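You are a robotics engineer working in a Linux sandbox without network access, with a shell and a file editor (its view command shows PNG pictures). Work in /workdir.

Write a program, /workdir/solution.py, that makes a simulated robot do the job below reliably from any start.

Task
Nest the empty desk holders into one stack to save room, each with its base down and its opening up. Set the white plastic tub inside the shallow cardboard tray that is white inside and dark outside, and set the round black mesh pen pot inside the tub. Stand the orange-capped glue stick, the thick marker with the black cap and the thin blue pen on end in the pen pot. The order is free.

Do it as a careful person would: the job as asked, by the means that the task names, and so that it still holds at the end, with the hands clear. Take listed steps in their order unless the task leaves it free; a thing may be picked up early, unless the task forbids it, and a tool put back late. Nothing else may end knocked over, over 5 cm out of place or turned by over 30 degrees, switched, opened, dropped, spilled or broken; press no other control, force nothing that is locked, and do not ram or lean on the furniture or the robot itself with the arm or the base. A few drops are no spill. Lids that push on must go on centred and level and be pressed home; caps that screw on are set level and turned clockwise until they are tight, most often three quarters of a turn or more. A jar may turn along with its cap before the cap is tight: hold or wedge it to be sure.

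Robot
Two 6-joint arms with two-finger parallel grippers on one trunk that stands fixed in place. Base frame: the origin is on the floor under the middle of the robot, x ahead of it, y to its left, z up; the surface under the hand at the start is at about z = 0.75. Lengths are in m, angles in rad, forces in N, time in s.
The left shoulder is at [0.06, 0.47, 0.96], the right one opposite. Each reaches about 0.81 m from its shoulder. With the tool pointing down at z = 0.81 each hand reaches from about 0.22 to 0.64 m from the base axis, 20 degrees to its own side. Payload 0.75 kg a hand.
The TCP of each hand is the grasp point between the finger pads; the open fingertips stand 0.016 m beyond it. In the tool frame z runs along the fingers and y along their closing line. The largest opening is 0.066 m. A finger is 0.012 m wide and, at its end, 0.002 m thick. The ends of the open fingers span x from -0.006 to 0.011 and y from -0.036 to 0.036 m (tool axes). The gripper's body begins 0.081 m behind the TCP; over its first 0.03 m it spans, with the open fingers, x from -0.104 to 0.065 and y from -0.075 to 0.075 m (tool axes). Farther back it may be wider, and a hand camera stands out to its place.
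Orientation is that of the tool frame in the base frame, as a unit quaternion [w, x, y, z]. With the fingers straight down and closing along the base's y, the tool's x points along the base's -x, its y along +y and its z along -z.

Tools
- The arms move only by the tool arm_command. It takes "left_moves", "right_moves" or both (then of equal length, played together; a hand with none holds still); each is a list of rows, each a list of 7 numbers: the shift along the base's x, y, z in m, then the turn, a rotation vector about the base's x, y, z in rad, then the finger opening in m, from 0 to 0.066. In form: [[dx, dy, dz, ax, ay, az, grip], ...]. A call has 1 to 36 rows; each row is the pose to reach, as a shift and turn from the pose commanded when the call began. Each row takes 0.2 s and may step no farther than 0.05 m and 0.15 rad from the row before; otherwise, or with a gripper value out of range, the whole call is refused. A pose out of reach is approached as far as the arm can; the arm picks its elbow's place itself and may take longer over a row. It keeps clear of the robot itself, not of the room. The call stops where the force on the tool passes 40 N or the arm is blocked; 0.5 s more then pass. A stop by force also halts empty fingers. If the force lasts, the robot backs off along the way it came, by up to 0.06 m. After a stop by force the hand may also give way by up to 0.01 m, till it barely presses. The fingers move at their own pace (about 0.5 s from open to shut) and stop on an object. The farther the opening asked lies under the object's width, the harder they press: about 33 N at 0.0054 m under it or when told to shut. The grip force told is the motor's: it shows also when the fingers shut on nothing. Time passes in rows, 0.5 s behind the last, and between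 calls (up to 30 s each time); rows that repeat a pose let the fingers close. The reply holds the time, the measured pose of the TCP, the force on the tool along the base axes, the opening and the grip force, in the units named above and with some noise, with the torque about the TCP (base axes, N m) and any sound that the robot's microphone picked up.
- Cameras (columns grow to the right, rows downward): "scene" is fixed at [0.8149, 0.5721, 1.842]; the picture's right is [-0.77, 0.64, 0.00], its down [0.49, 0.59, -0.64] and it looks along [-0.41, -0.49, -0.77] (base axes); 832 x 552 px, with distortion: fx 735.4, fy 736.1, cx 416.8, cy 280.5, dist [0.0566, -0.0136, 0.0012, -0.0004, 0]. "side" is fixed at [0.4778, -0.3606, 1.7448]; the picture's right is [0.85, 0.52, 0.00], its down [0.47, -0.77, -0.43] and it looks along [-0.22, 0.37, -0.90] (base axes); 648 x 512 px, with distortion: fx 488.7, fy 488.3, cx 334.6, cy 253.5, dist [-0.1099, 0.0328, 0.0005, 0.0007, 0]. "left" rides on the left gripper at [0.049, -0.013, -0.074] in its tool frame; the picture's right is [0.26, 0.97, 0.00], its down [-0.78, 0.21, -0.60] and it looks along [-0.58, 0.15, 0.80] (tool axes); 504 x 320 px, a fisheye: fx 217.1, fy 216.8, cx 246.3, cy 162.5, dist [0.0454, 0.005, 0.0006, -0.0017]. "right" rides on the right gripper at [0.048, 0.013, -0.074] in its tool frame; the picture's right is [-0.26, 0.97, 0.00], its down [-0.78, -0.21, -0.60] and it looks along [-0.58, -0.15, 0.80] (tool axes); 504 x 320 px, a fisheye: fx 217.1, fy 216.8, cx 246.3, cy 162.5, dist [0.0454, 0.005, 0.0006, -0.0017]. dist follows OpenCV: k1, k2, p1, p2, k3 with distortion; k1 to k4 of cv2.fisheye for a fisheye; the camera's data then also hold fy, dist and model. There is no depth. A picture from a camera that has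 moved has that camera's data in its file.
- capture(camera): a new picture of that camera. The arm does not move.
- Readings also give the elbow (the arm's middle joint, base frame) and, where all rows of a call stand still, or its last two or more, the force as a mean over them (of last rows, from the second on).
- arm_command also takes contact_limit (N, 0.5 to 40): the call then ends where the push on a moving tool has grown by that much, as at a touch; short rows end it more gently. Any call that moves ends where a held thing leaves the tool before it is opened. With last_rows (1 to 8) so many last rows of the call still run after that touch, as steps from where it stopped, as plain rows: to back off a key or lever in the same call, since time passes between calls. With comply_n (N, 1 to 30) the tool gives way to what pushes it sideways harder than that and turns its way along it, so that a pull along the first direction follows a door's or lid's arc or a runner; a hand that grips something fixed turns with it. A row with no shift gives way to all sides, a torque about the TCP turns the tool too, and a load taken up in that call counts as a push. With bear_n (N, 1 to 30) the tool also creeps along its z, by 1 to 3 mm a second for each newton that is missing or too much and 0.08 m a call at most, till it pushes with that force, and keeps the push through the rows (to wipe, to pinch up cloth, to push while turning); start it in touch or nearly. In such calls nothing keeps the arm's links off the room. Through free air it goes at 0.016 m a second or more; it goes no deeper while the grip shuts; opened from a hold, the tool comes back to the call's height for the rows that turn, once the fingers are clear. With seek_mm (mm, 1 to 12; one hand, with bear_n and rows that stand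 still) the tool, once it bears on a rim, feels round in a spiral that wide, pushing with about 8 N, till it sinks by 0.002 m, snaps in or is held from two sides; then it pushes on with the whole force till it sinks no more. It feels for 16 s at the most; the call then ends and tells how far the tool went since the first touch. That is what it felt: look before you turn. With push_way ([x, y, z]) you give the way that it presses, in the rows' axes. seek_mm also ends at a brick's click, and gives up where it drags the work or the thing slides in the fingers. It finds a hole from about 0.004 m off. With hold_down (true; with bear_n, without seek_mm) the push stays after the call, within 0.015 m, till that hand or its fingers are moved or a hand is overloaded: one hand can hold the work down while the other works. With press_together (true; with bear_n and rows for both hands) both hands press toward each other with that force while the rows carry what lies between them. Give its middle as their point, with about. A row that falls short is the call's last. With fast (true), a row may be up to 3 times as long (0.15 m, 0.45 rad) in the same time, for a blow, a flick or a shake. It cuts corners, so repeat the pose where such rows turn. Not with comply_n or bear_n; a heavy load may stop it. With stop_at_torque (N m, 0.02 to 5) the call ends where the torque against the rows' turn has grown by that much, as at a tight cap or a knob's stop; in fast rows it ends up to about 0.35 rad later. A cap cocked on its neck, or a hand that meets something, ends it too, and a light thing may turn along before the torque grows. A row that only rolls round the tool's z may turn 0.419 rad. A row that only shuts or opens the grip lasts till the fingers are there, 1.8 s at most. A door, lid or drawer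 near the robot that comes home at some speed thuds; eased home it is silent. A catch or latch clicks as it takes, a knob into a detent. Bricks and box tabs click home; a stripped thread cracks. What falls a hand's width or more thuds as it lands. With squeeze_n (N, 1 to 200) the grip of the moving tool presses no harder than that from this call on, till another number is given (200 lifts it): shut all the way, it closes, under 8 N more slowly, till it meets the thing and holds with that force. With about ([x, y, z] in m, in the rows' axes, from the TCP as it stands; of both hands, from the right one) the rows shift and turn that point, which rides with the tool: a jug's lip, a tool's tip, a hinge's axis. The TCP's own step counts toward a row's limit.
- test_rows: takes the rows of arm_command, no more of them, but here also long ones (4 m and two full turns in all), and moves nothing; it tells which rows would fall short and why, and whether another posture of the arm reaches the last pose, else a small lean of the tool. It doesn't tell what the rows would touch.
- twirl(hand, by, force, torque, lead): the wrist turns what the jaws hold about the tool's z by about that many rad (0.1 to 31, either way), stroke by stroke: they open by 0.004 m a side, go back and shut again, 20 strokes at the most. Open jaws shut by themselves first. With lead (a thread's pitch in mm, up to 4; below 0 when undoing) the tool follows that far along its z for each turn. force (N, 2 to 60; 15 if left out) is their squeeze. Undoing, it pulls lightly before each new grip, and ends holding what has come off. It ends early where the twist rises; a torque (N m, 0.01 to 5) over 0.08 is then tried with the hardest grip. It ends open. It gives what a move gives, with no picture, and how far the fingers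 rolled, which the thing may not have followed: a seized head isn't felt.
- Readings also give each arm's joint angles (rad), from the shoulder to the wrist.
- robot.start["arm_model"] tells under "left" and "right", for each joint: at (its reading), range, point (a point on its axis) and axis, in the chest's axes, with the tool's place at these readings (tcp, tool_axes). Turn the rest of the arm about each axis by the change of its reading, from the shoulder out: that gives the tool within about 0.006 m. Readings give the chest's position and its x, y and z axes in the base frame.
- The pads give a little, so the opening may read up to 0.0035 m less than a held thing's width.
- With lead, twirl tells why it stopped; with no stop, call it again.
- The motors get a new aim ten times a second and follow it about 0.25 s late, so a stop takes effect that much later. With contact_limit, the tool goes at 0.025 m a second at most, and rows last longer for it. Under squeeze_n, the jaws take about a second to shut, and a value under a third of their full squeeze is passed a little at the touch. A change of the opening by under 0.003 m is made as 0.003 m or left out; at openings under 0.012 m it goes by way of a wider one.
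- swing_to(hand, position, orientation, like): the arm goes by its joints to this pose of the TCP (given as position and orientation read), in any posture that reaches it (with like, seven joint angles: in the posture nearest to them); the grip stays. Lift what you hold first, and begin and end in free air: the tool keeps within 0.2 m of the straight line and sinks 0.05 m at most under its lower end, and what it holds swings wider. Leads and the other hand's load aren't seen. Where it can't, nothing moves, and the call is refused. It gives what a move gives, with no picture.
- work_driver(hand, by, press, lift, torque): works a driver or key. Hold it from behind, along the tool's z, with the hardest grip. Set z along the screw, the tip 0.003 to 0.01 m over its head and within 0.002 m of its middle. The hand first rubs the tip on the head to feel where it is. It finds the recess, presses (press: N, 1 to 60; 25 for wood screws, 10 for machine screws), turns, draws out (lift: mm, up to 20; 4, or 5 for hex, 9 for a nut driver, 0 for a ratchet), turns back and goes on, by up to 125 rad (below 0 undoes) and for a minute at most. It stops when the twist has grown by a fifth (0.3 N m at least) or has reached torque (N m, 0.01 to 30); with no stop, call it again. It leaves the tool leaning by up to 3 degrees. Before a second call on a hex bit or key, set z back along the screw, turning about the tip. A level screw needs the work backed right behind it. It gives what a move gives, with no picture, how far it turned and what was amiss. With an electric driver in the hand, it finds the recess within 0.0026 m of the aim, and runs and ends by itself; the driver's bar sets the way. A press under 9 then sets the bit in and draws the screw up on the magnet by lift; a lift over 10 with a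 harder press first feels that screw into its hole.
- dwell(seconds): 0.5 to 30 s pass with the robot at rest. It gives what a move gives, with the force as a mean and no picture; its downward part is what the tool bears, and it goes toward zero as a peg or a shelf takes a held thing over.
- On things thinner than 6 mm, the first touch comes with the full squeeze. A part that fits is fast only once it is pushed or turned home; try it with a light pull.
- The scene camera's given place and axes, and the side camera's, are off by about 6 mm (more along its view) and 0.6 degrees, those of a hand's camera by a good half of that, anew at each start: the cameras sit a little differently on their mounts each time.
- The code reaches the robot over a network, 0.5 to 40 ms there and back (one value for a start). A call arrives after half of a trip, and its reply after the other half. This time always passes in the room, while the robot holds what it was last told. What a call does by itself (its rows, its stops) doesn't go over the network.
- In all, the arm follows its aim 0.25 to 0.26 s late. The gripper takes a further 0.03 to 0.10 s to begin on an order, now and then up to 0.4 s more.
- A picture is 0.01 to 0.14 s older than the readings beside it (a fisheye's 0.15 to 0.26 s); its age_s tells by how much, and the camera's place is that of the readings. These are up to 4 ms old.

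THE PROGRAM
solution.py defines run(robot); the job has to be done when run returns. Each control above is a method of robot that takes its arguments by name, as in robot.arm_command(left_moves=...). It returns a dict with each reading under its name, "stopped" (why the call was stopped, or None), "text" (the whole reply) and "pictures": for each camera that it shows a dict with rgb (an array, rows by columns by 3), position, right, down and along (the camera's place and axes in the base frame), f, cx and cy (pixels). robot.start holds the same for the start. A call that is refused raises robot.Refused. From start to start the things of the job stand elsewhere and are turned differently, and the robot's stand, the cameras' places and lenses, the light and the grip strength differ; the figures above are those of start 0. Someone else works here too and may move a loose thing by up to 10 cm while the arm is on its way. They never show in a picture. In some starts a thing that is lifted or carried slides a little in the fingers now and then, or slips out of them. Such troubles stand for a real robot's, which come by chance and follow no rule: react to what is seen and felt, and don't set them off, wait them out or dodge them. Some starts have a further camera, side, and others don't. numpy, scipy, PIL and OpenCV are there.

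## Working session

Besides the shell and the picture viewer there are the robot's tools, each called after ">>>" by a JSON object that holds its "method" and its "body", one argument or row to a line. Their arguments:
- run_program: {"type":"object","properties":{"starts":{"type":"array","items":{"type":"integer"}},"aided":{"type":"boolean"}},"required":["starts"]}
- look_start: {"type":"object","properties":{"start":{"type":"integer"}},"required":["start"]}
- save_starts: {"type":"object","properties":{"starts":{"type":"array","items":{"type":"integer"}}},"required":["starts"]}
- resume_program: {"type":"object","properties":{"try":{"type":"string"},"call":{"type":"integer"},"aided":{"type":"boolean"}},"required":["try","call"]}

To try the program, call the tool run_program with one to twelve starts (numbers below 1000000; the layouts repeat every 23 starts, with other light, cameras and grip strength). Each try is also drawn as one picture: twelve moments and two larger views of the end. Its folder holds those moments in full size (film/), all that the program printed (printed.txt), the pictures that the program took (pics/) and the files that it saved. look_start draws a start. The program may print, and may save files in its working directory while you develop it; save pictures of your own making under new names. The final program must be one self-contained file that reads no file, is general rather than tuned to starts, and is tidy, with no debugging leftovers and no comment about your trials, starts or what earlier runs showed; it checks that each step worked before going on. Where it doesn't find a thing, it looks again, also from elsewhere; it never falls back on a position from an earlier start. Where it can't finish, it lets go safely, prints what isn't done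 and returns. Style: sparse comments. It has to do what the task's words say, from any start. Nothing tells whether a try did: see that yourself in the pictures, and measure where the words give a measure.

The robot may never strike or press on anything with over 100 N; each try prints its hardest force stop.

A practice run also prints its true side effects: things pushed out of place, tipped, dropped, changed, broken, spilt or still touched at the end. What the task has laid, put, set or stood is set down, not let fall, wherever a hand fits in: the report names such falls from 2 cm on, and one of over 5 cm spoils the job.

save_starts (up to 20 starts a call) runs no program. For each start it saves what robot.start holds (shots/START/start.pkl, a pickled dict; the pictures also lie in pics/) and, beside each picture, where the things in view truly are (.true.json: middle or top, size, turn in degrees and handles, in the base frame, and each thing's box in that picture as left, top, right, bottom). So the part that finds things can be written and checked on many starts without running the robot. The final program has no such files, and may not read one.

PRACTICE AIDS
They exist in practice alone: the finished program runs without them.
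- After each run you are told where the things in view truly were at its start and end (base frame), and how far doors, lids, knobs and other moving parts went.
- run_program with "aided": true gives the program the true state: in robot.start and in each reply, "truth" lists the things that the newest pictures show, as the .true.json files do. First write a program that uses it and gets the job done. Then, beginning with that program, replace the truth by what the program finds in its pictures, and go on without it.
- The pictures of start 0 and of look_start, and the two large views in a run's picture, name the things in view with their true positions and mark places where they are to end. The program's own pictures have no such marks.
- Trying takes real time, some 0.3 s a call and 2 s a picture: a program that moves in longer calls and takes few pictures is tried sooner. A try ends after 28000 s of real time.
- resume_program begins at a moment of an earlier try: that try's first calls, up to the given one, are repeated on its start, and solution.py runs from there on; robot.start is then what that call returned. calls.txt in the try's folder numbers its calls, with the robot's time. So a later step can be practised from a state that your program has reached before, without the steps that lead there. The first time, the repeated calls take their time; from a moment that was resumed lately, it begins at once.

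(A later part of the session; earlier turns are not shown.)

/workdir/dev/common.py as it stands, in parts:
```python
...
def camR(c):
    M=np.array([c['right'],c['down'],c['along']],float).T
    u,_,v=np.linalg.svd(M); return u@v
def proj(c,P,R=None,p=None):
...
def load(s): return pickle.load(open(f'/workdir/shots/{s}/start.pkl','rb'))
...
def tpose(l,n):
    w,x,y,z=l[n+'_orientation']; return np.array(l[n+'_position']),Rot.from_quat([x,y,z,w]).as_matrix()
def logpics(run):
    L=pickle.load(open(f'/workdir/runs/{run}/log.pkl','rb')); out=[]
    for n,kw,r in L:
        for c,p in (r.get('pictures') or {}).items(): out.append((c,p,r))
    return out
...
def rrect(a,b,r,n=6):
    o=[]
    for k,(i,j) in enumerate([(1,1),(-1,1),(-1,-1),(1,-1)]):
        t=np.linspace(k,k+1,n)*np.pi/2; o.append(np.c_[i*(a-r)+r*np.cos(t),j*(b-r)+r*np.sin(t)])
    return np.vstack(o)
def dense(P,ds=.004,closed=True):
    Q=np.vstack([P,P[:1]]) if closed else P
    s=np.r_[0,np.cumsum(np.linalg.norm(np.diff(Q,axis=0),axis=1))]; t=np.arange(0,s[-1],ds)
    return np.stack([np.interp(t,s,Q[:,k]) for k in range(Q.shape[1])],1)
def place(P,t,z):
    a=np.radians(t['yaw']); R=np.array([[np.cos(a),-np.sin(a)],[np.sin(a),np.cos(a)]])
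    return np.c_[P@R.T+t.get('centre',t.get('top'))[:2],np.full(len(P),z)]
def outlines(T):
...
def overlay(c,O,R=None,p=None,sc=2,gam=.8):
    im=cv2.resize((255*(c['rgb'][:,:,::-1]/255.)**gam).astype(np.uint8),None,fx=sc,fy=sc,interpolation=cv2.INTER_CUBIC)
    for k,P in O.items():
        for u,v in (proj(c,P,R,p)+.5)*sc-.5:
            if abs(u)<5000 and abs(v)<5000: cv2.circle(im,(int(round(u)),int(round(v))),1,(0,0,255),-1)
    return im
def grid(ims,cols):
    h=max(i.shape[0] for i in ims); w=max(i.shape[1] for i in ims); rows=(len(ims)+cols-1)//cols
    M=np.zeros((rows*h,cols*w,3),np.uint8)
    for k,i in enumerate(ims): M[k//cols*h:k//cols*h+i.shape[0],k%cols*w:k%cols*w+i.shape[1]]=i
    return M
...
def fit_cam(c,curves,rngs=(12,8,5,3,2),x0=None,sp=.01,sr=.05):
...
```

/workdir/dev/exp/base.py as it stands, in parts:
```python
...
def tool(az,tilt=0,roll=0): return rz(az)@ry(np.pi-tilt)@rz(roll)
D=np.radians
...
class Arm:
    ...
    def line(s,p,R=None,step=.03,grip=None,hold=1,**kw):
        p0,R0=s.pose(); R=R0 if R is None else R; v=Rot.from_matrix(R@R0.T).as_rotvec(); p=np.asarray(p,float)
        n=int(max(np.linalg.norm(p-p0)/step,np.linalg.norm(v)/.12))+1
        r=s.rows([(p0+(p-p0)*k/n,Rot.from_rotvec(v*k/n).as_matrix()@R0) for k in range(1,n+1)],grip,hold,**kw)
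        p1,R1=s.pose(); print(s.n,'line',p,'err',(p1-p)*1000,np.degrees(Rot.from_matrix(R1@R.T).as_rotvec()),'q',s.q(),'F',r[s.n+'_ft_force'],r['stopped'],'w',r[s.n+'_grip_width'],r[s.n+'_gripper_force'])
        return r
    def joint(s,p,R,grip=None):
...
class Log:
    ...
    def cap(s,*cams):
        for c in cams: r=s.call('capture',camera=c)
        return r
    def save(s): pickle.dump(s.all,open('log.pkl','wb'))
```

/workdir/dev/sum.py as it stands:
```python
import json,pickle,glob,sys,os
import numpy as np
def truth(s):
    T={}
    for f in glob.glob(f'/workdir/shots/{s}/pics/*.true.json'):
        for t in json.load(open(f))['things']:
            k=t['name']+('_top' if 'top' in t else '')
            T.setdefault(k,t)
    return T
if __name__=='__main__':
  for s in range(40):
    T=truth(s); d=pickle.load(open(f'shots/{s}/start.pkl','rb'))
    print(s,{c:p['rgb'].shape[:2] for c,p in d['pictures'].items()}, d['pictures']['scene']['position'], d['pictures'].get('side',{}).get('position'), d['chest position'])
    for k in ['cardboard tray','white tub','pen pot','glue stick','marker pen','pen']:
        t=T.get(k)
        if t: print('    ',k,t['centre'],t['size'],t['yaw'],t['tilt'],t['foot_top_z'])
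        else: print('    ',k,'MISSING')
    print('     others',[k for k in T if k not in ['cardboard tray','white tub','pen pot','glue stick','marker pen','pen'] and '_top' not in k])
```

View /workdir/view/a.png

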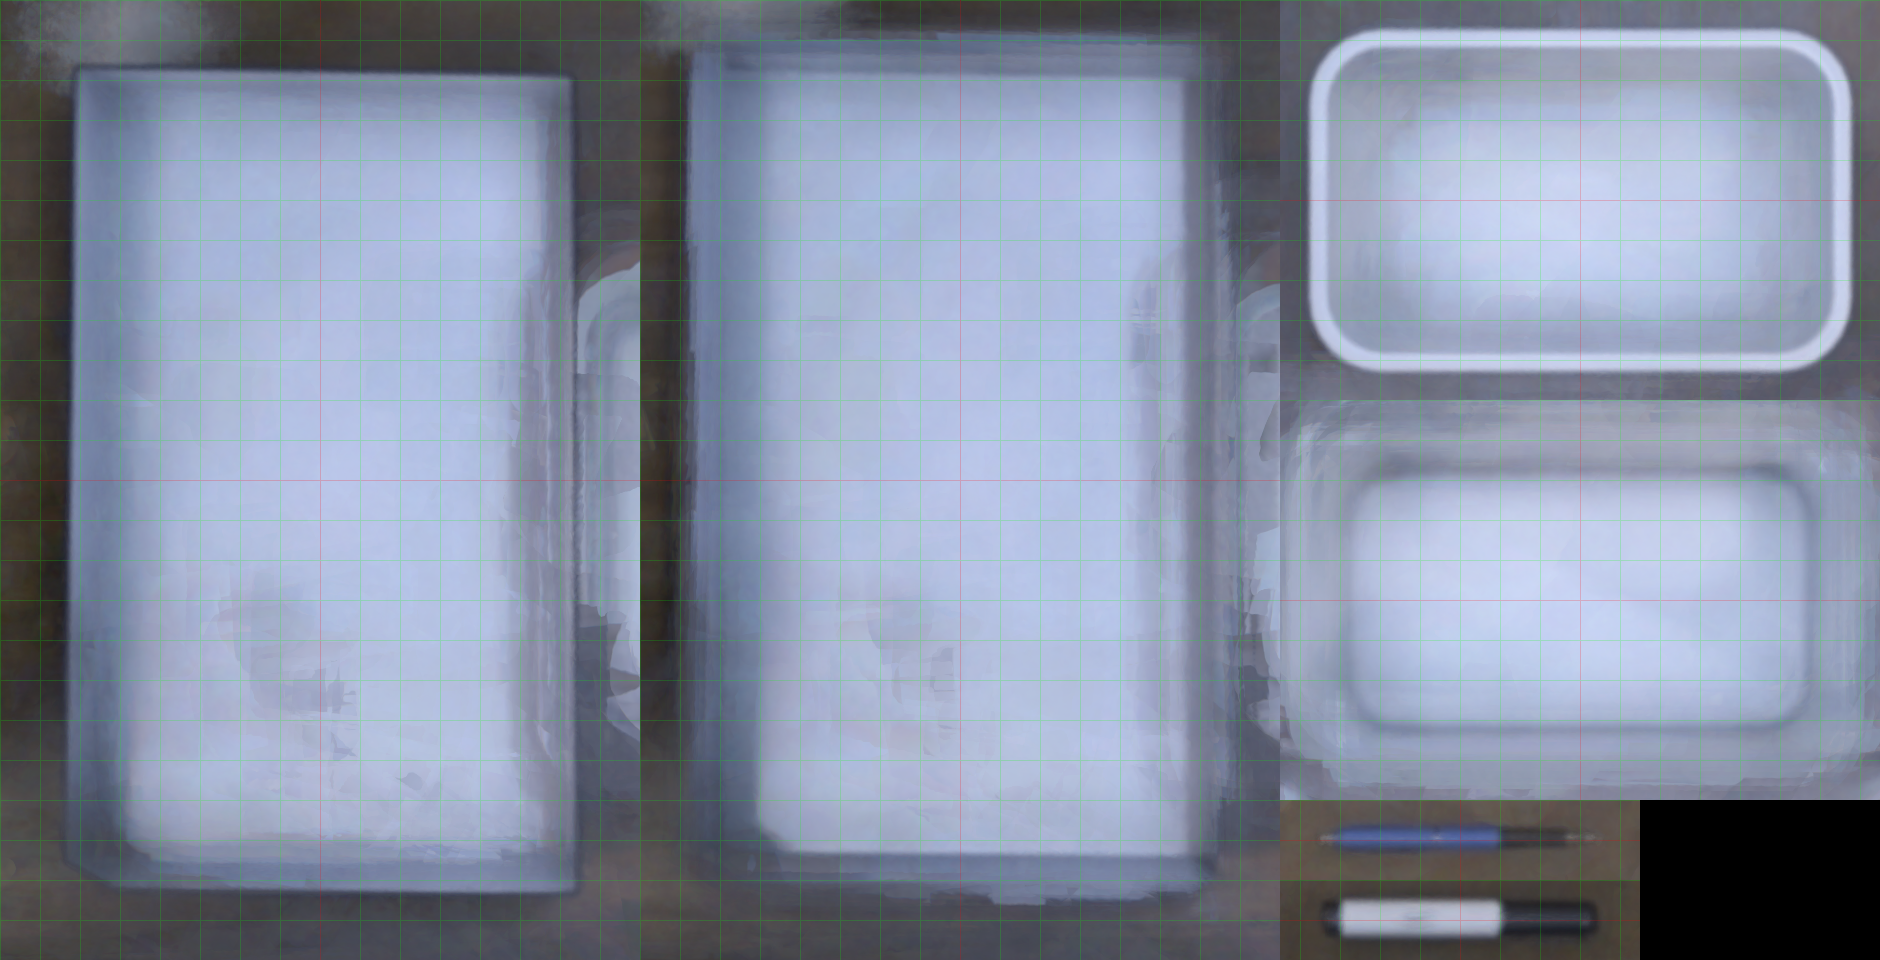

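```bash
cd /workdir
cat >> dev/common.py <<'E'
TRAY=np.array([(.126,.201),(-.122,.206),(-.126,-.19),(-.107,-.202),(.1285,-.205)])
def ccw(P): 
    a=P[:-1,:2]-P[:,:2].mean(0); b=np.diff(P[:,:2],axis=0)
    return P if (a[:,0]*b[:,1]-a[:,1]*b[:,0]).sum()>0 else P[::-1]
def curves(T):
    O=outlines(T); cur=[(O[k],1) for k in ('slip pad',) if k in O]
    cur+=[(ccw(O[k]),1) for k in ('loose job slip','loose order slip') if k in O]
    cur.append((place(dense(rrect(.135,.085,.036),.006),T['white tub'],T['white tub']['foot_top_z'][1]),1))
    if 'cardboard tray' in T: cur.append((place(dense(TRAY,.008),T['cardboard tray'],.796),1))
    cur.append((place(dense(rrect(.038,.038,.038,12)),T['pen pot'],T['pen pot']['foot_top_z'][1]-.002),0))
    cur.append((place(dense(rrect(.0405,.0085,0)+[-.0195,0]),T['marker pen'],.76),1))
    return cur
def finger_mask(side):
    f=f'/workdir/dev/mask_{side}.npy'
    if not os.path.exists(f):
        a=np.array([load(s)['pictures'][side]['rgb'].mean(2) for s in range(40)])
        np.save(f,np.percentile(a,85,axis=0))
    return np.load(f)
E
cd dev; python3 - <<'E'
from common import *
ims=[]
for side in('left','right'):
    m=finger_mask(side); im=cv2.resize(np.clip(m*2.5,0,255).astype(np.uint8),None,fx=2,fy=2,interpolation=cv2.INTER_CUBIC); im=cv2.cvtColor(im,cv2.COLOR_GRAY2BGR)
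    d=load(3); c=d['pictures'][side]; o,R=tpose(d,side)
    print((np.array(c['position'])-o)@R,'\n',R.T@camR(c))
    pts=[]
    for sy in(-1,1):
        for x in(-.006,.011): pts.append([x,sy*.033,.016])
        pts.append([0,sy*.033,0])
    pts.append([0,0,0])
    for u,v in proj(c,o+np.array(pts)@R.T)*2+.5: cv2.circle(im,(int(u),int(v)),2,(0,0,255),-1)
    for a in range(0,504,50): cv2.line(im,(2*a,0),(2*a,640),(0,90,0)); cv2.line(im,(0,2*a),(1008,2*a),(0,90,0))
    ims.append(im)
cv2.imwrite('../view/a.png',np.hstack(ims))
E
```

```text
[ 0.0487 -0.0139 -0.0746] 
 [[ 0.2571 -0.7759 -0.5761]
 [ 0.9664  0.2073  0.1521]
 [ 0.0015 -0.5958  0.8031]]
[ 0.0493  0.0125 -0.0735] 
 [[-0.2554 -0.775  -0.5781]
 [ 0.9668 -0.2051 -0.1521]
 [-0.0007 -0.5977  0.8017]]
```

View /workdir/view/a.png

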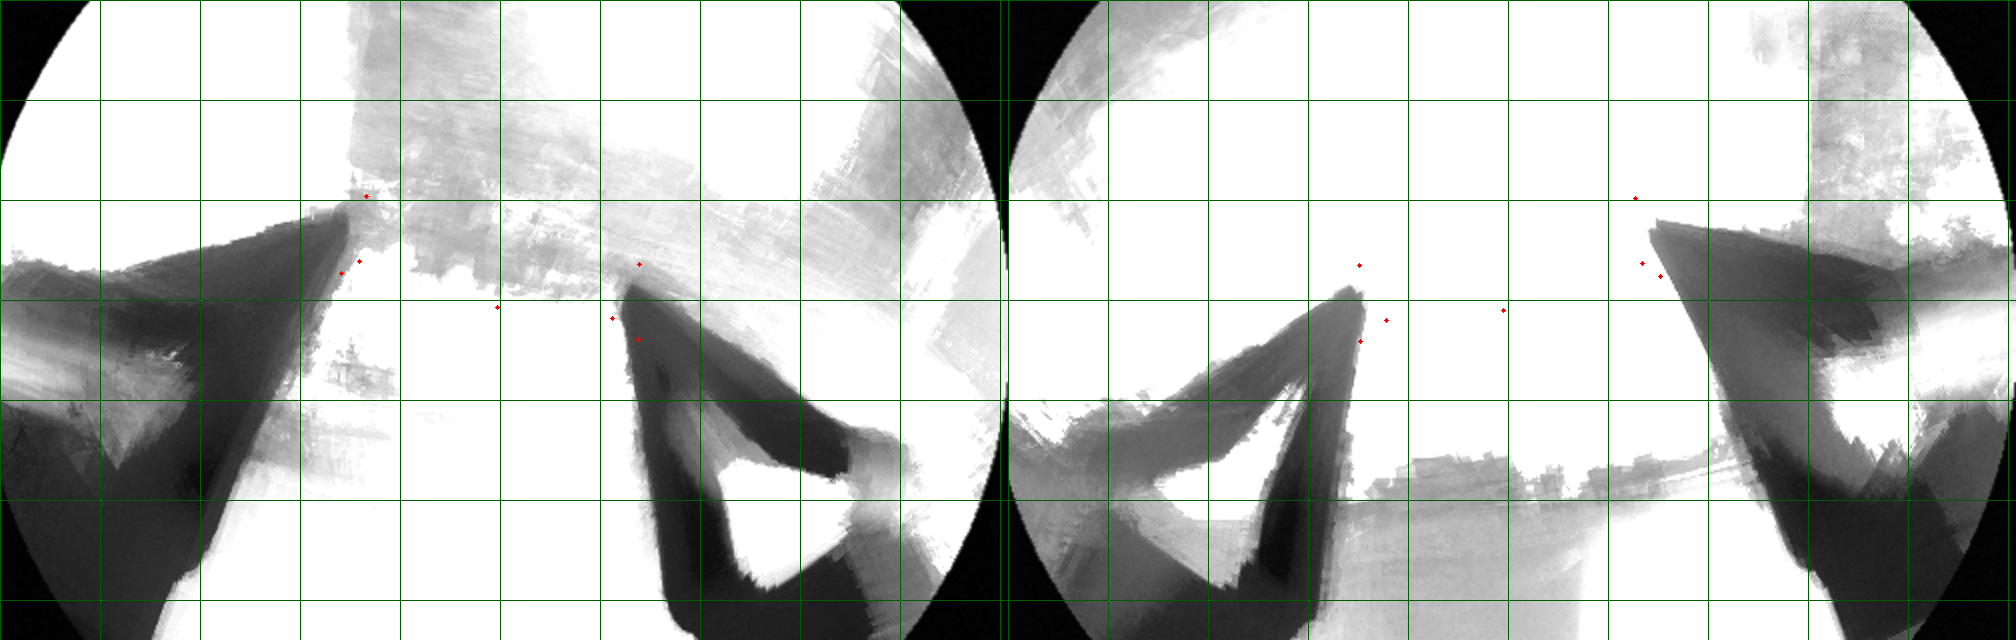

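```bash
cd /workdir/dev; cat >> common.py <<'E'
def hand_mask(c,o,R,w,grow=7):
    m=np.zeros(c['rgb'].shape[:2],np.uint8)
    zs=np.r_[np.linspace(.014,-.06,12),-.07]
    for sy in(-1,1):
        ring=[]
        for z in zs:
            hx=.007+.29*(.016-z); t=min(.002+.32*(.016-z),.026)
            q=dense(np.array([[.002-hx,w/2,z],[.002+hx,w/2,z],[.002+hx,w/2+t,z],[.002-hx,w/2+t,z]]),.002)*[1,sy,1]
            ring.append(proj(c,o+q@R.T))
        for a,b in zip(ring,ring[1:]): cv2.fillConvexPoly(m,cv2.convexHull(np.vstack([a,b]).astype(np.int32)),1)
    Y,X=np.indices(m.shape); m[np.hypot(X-c['cx'],Y-c['cy'])>252]=1
    return 1-cv2.dilate(m,cv2.getStructuringElement(cv2.MORPH_ELLIPSE,(2*grow+1,)*2)).astype(np.float32)
def jq(r,n):
    j=r[n+'_joint angles']; sg=-1 if n=='left' else 1
    return np.array([sg*j[0],j[1],j[3],sg*j[4],j[5],sg*j[6]])
def true_cam(c,r,n,cur):
    o,R=tpose(r,n); c['mask']=hand_mask(c,o,R,r[n+'_grip_width']); best=None
    for k,rv in enumerate([(0,0,0),(.04,0,0),(-.04,0,0),(0,.04,0),(0,-.04,0),(0,0,.04),(0,0,-.04)]):
        f=fit_cam(c,cur,x0=np.r_[rv,0,0,0],sp=.02,sr=.1)
        if best is None or f[2]>best[2]: best=f
    return best
E
cat > t1.py <<'E'
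from common import *
run=sys.argv[1]; s=int(run.split('start')[1]); T=truth(s); cur=curves(T); ims=[]
for s_ in (0,1,2,3):
    d=load(s_); c=d['pictures']['left']; o,R=tpose(d,'left'); print((np.array(c['position'])-o)@R,(R.T@camR(c)).ravel())
for n,c,r in logpics(run):
    if n not in('left','right'): continue
    x,(Rc,pc),cnt,sd=true_cam(c,r,n,cur); o,R=tpose(r,n); dR=Rot.from_rotvec(x[:3]).as_matrix()
    ot=pc+dR@(o-c['position'])
    print(n,jq(r,n).round(2),'rot',np.degrees(x[:3]).round(1),'tool',np.degrees(x[:3]@R).round(1),'tcp',((ot-o)*1000).round(1),int(cnt),np.degrees(sd[:3]).max().round(2),(sd[3:].max()*1000).round(1))
    im=overlay(c,{i:a for i,(a,_) in enumerate(cur)},Rc,pc,1); im[...,1][c['mask']<.5]+=40; ims.append(im)
cv2.imwrite('../view/a.png',grid(ims[:12],4))
E
python3 t1.py 003_start2
```

```text
[ 0.0483 -0.014  -0.0744] [ 0.2551 -0.7762 -0.5766  0.9669  0.2038  0.1534 -0.0015 -0.5967  0.8025]
[ 0.0482 -0.014  -0.0741] [ 0.2573 -0.7762 -0.5756  0.9663  0.2067  0.1533 -0.     -0.5956  0.8032]
[ 0.0483 -0.0139 -0.0747] [ 0.2566 -0.7764 -0.5756  0.9665  0.2056  0.1535 -0.0008 -0.5957  0.8032]
[ 0.0487 -0.0139 -0.0746] [ 0.2571 -0.7759 -0.5761  0.9664  0.2073  0.1521  0.0015 -0.5958  0.8031]
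right [1.08 0.5  0.88 0.   1.79 1.08] rot [ 1.9 -1.6  3.4] tool [-1.8 -1.7 -3.4] tcp [-7.2 10.9  4.9] 227 0.13 1.0
left [-0.53  0.08  1.56 -0.    1.51 -0.53] rot [-1.4 -0.8  0.8] tool [ 1.4 -0.8 -0.7] tcp [-5.3  2.   2. ] 247 0.21 1.7
left [-0.61 -0.19  1.64 -0.    1.7  -0.61] rot [-1.2 -0.4  0.9] tool [ 1.2 -0.4 -0.9] tcp [-1.6 -0.9  3.1] 328 0.21 1.5
left [-0.95  0.28  1.08  0.1   1.63 -0.59] rot [-1.1  0.1  0.8] tool [ 0.9 -0.3 -0.9] tcp [-4.7 -1.5  3. ] 403 0.13 0.9
left [-0.84  0.28  1.42 -0.01  1.46  0.04] rot [-0.8 -0.8  1.5] tool [-0.1 -1.2 -1.5] tcp [-3.1 -3.   2. ] 303 0.29 1.7
left [-0.45  0.15  1.59  0.02  1.41 -0.44] rot [-1.2 -0.5  0.9] tool [ 1.2 -0.5 -0.9] tcp [-3.5 -0.2  2.2] 200 0.31 2.6
left [-0.42  0.15  1.56 -0.03  1.46  1.15] rot [-0.4 -0.7  1.2] tool [-0.7 -0.5 -1.2] tcp [ 0.3 -0.6  5.1] 293 0.3 2.1
left [-0.45  0.16  1.58  0.01  1.41 -2.02] rot [-2.4 -0.4  0.9] tool [ 0.4  2.4 -0.9] tcp [-0.7  0.4  6. ] 169 0.33 2.4
left [-0.36  0.42  1.23 -0.18  1.91 -0.4 ] rot [-1.  -1.5  0.7] tool [ 1.2 -1.5 -0.2] tcp [-8.3  2.6  2.4] 258 0.17 1.4
left [-0.46 -0.08  1.95  0.05  0.87 -0.13] rot [-1.2  0.3  1. ] tool [ 0.7 -0.1 -1.4] tcp [-1.5  1.2  4.5] 270 0.31 1.8
left [-0.9  -0.11  2.13  0.03  1.12 -0.9 ] rot [-1.4 -0.3  1.2] tool [ 1.4 -0.2 -1.2] tcp [-2.6 -1.9  3. ] 309 0.09 0.6
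left [-0.46  0.16  1.9  -0.02  1.08 -0.45] rot [-1.3 -0.3  1.5] tool [ 1.3 -0.3 -1.5] tcp [-3.  -0.   4.9] 160 0.27 1.5
left [-0.78  0.34  1.37 -0.05  1.09  0.1 ] rot [-1.  -0.4  1.3] tool [-0.1 -1.  -1.3] tcp [-5.3  1.5  2.1] 216 0.15 1.0
left [-0.79  0.35  1.36 -0.04  1.1   2.72] rot [-1.3 -0.8  1.7] tool [-0.4  1.5 -1.7] tcp [-2.2 -6.3  5.1] 223 0.2 1.1
left [-0.61  0.23  1.7  -0.79  0.62 -2.53] rot [-0.7 -0.5  1.4] tool [ 0.6  1.3 -0.8] tcp [ 1.3 -1.8  5.2] 222 0.23 2.0
right [ 0.52 -0.08  2.05  1.4   0.98 -1.82] rot [-1.8 -3.9 -0.2] tool [ 1.6  1.8 -3.6] tcp [-8.2 -4.  -2.8] 336 0.16 2.2
right [ 0.52 -0.08  2.05  1.4   0.98 -1.82] rot [-1.7 -3.9 -0.2] tool [ 1.6  1.7 -3.5] tcp [-9.2 -3.1 -2.9] 336 0.16 2.2
right [ 0.52 -0.08  2.05  1.4   0.98 -1.82] rot [-1.7 -3.9 -0.2] tool [ 1.6  1.7 -3.5] tcp [-9.6 -3.2 -2.8] 336 0.16 2.2
left [-0.83  0.57  0.77 -0.01  1.82  0.74] rot [-0.3 -1.6  1.1] tool [-1.6 -0.3 -1.1] tcp [-5.8 -3.6 -1. ] 86 3.12 23.5
right [ 0.62 -0.21  1.66 -0.    1.68  0.61] rot [ 0.7 -2.8  3.1] tool [-0.7 -2.8 -3.1] tcp [-6.3 11.   2. ] 170 0.31 1.8
right [ 0.65  0.03  1.86 -0.01  1.22  0.66] rot [ 0.5 -2.4  3.9] tool [-0.6 -2.4 -3.9] tcp [-6.  10.1  5.9] 103 0.2 0.9
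```

View /workdir/view/a.png

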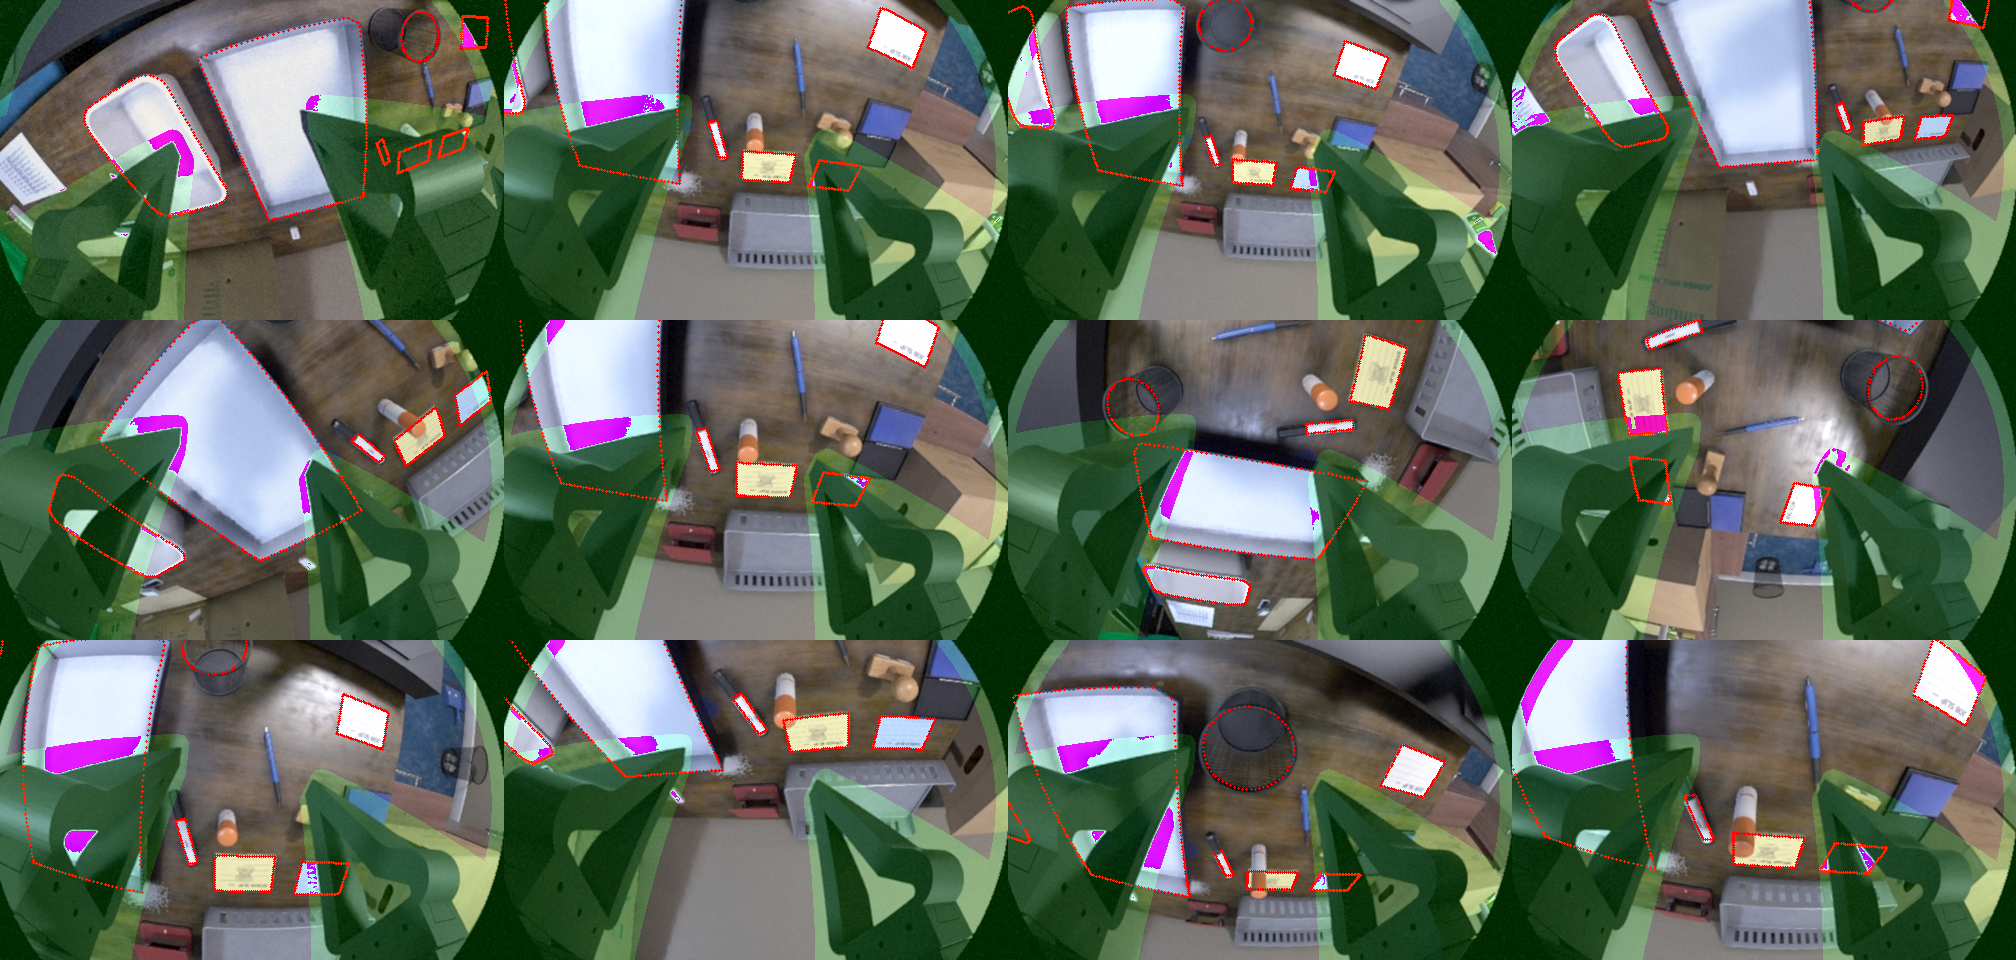

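```bash
cd /workdir; cat > dev/exp/e2.py <<'E'
def run(robot):
    g=Log(robot); L=Arm(robot,'left',g); R=Arm(robot,'right',g)
    try:
        R.joint([.3,-.5,1.05],tool(0))
        for p,az,t,ro in [([.3,.33,1.05],0,-10,0),([.3,.1,1.05],-20,0,0),([.4,.3,1.0],0,-25,0),([.42,.3,1.0],0,0,80),([.38,.3,.95],-60,30,20),([.42,.15,.95],-60,45,0),([.42,.1,1.0],-50,20,150),([.45,.25,.95],0,30,160),([.5,.3,.95],0,0,-150),([.42,.3,1.0],0,0,-80),([.4,.3,.95],90,35,0),([.4,.25,.92],-20,25,0),([.27,.24,.93],0,0,0),([.3,.3,1.1],0,0,0)]:
            if L.joint(p,tool(D(az),D(t),D(ro))): r=g.cap('left')
        L.joint([.3,.5,1.05],tool(0))
        for p,az,t,ro in [([.3,-.3,1.1],0,-10,0),([.3,-.1,1.05],20,0,0),([.33,-.3,.95],0,0,0),([.42,-.25,1.05],0,0,-80),([.4,-.15,1.0],60,30,0),([.42,-.1,1.0],50,30,-150),([.42,-.2,1.05],0,0,80),([.33,-.1,.98],0,15,0),([.3,-.2,1.1],40,0,0)]:
            if R.joint(p,tool(D(az),D(t),D(ro))): r=g.cap('right')
        R.joint([.3,-.55,1.05],tool(0)); g.cap('scene')
        if 'side' in robot.start['pictures']: g.cap('side')
    finally: g.save()
E
cat dev/exp/base.py dev/exp/e2.py > solution.py
```

```text
(no output)
```

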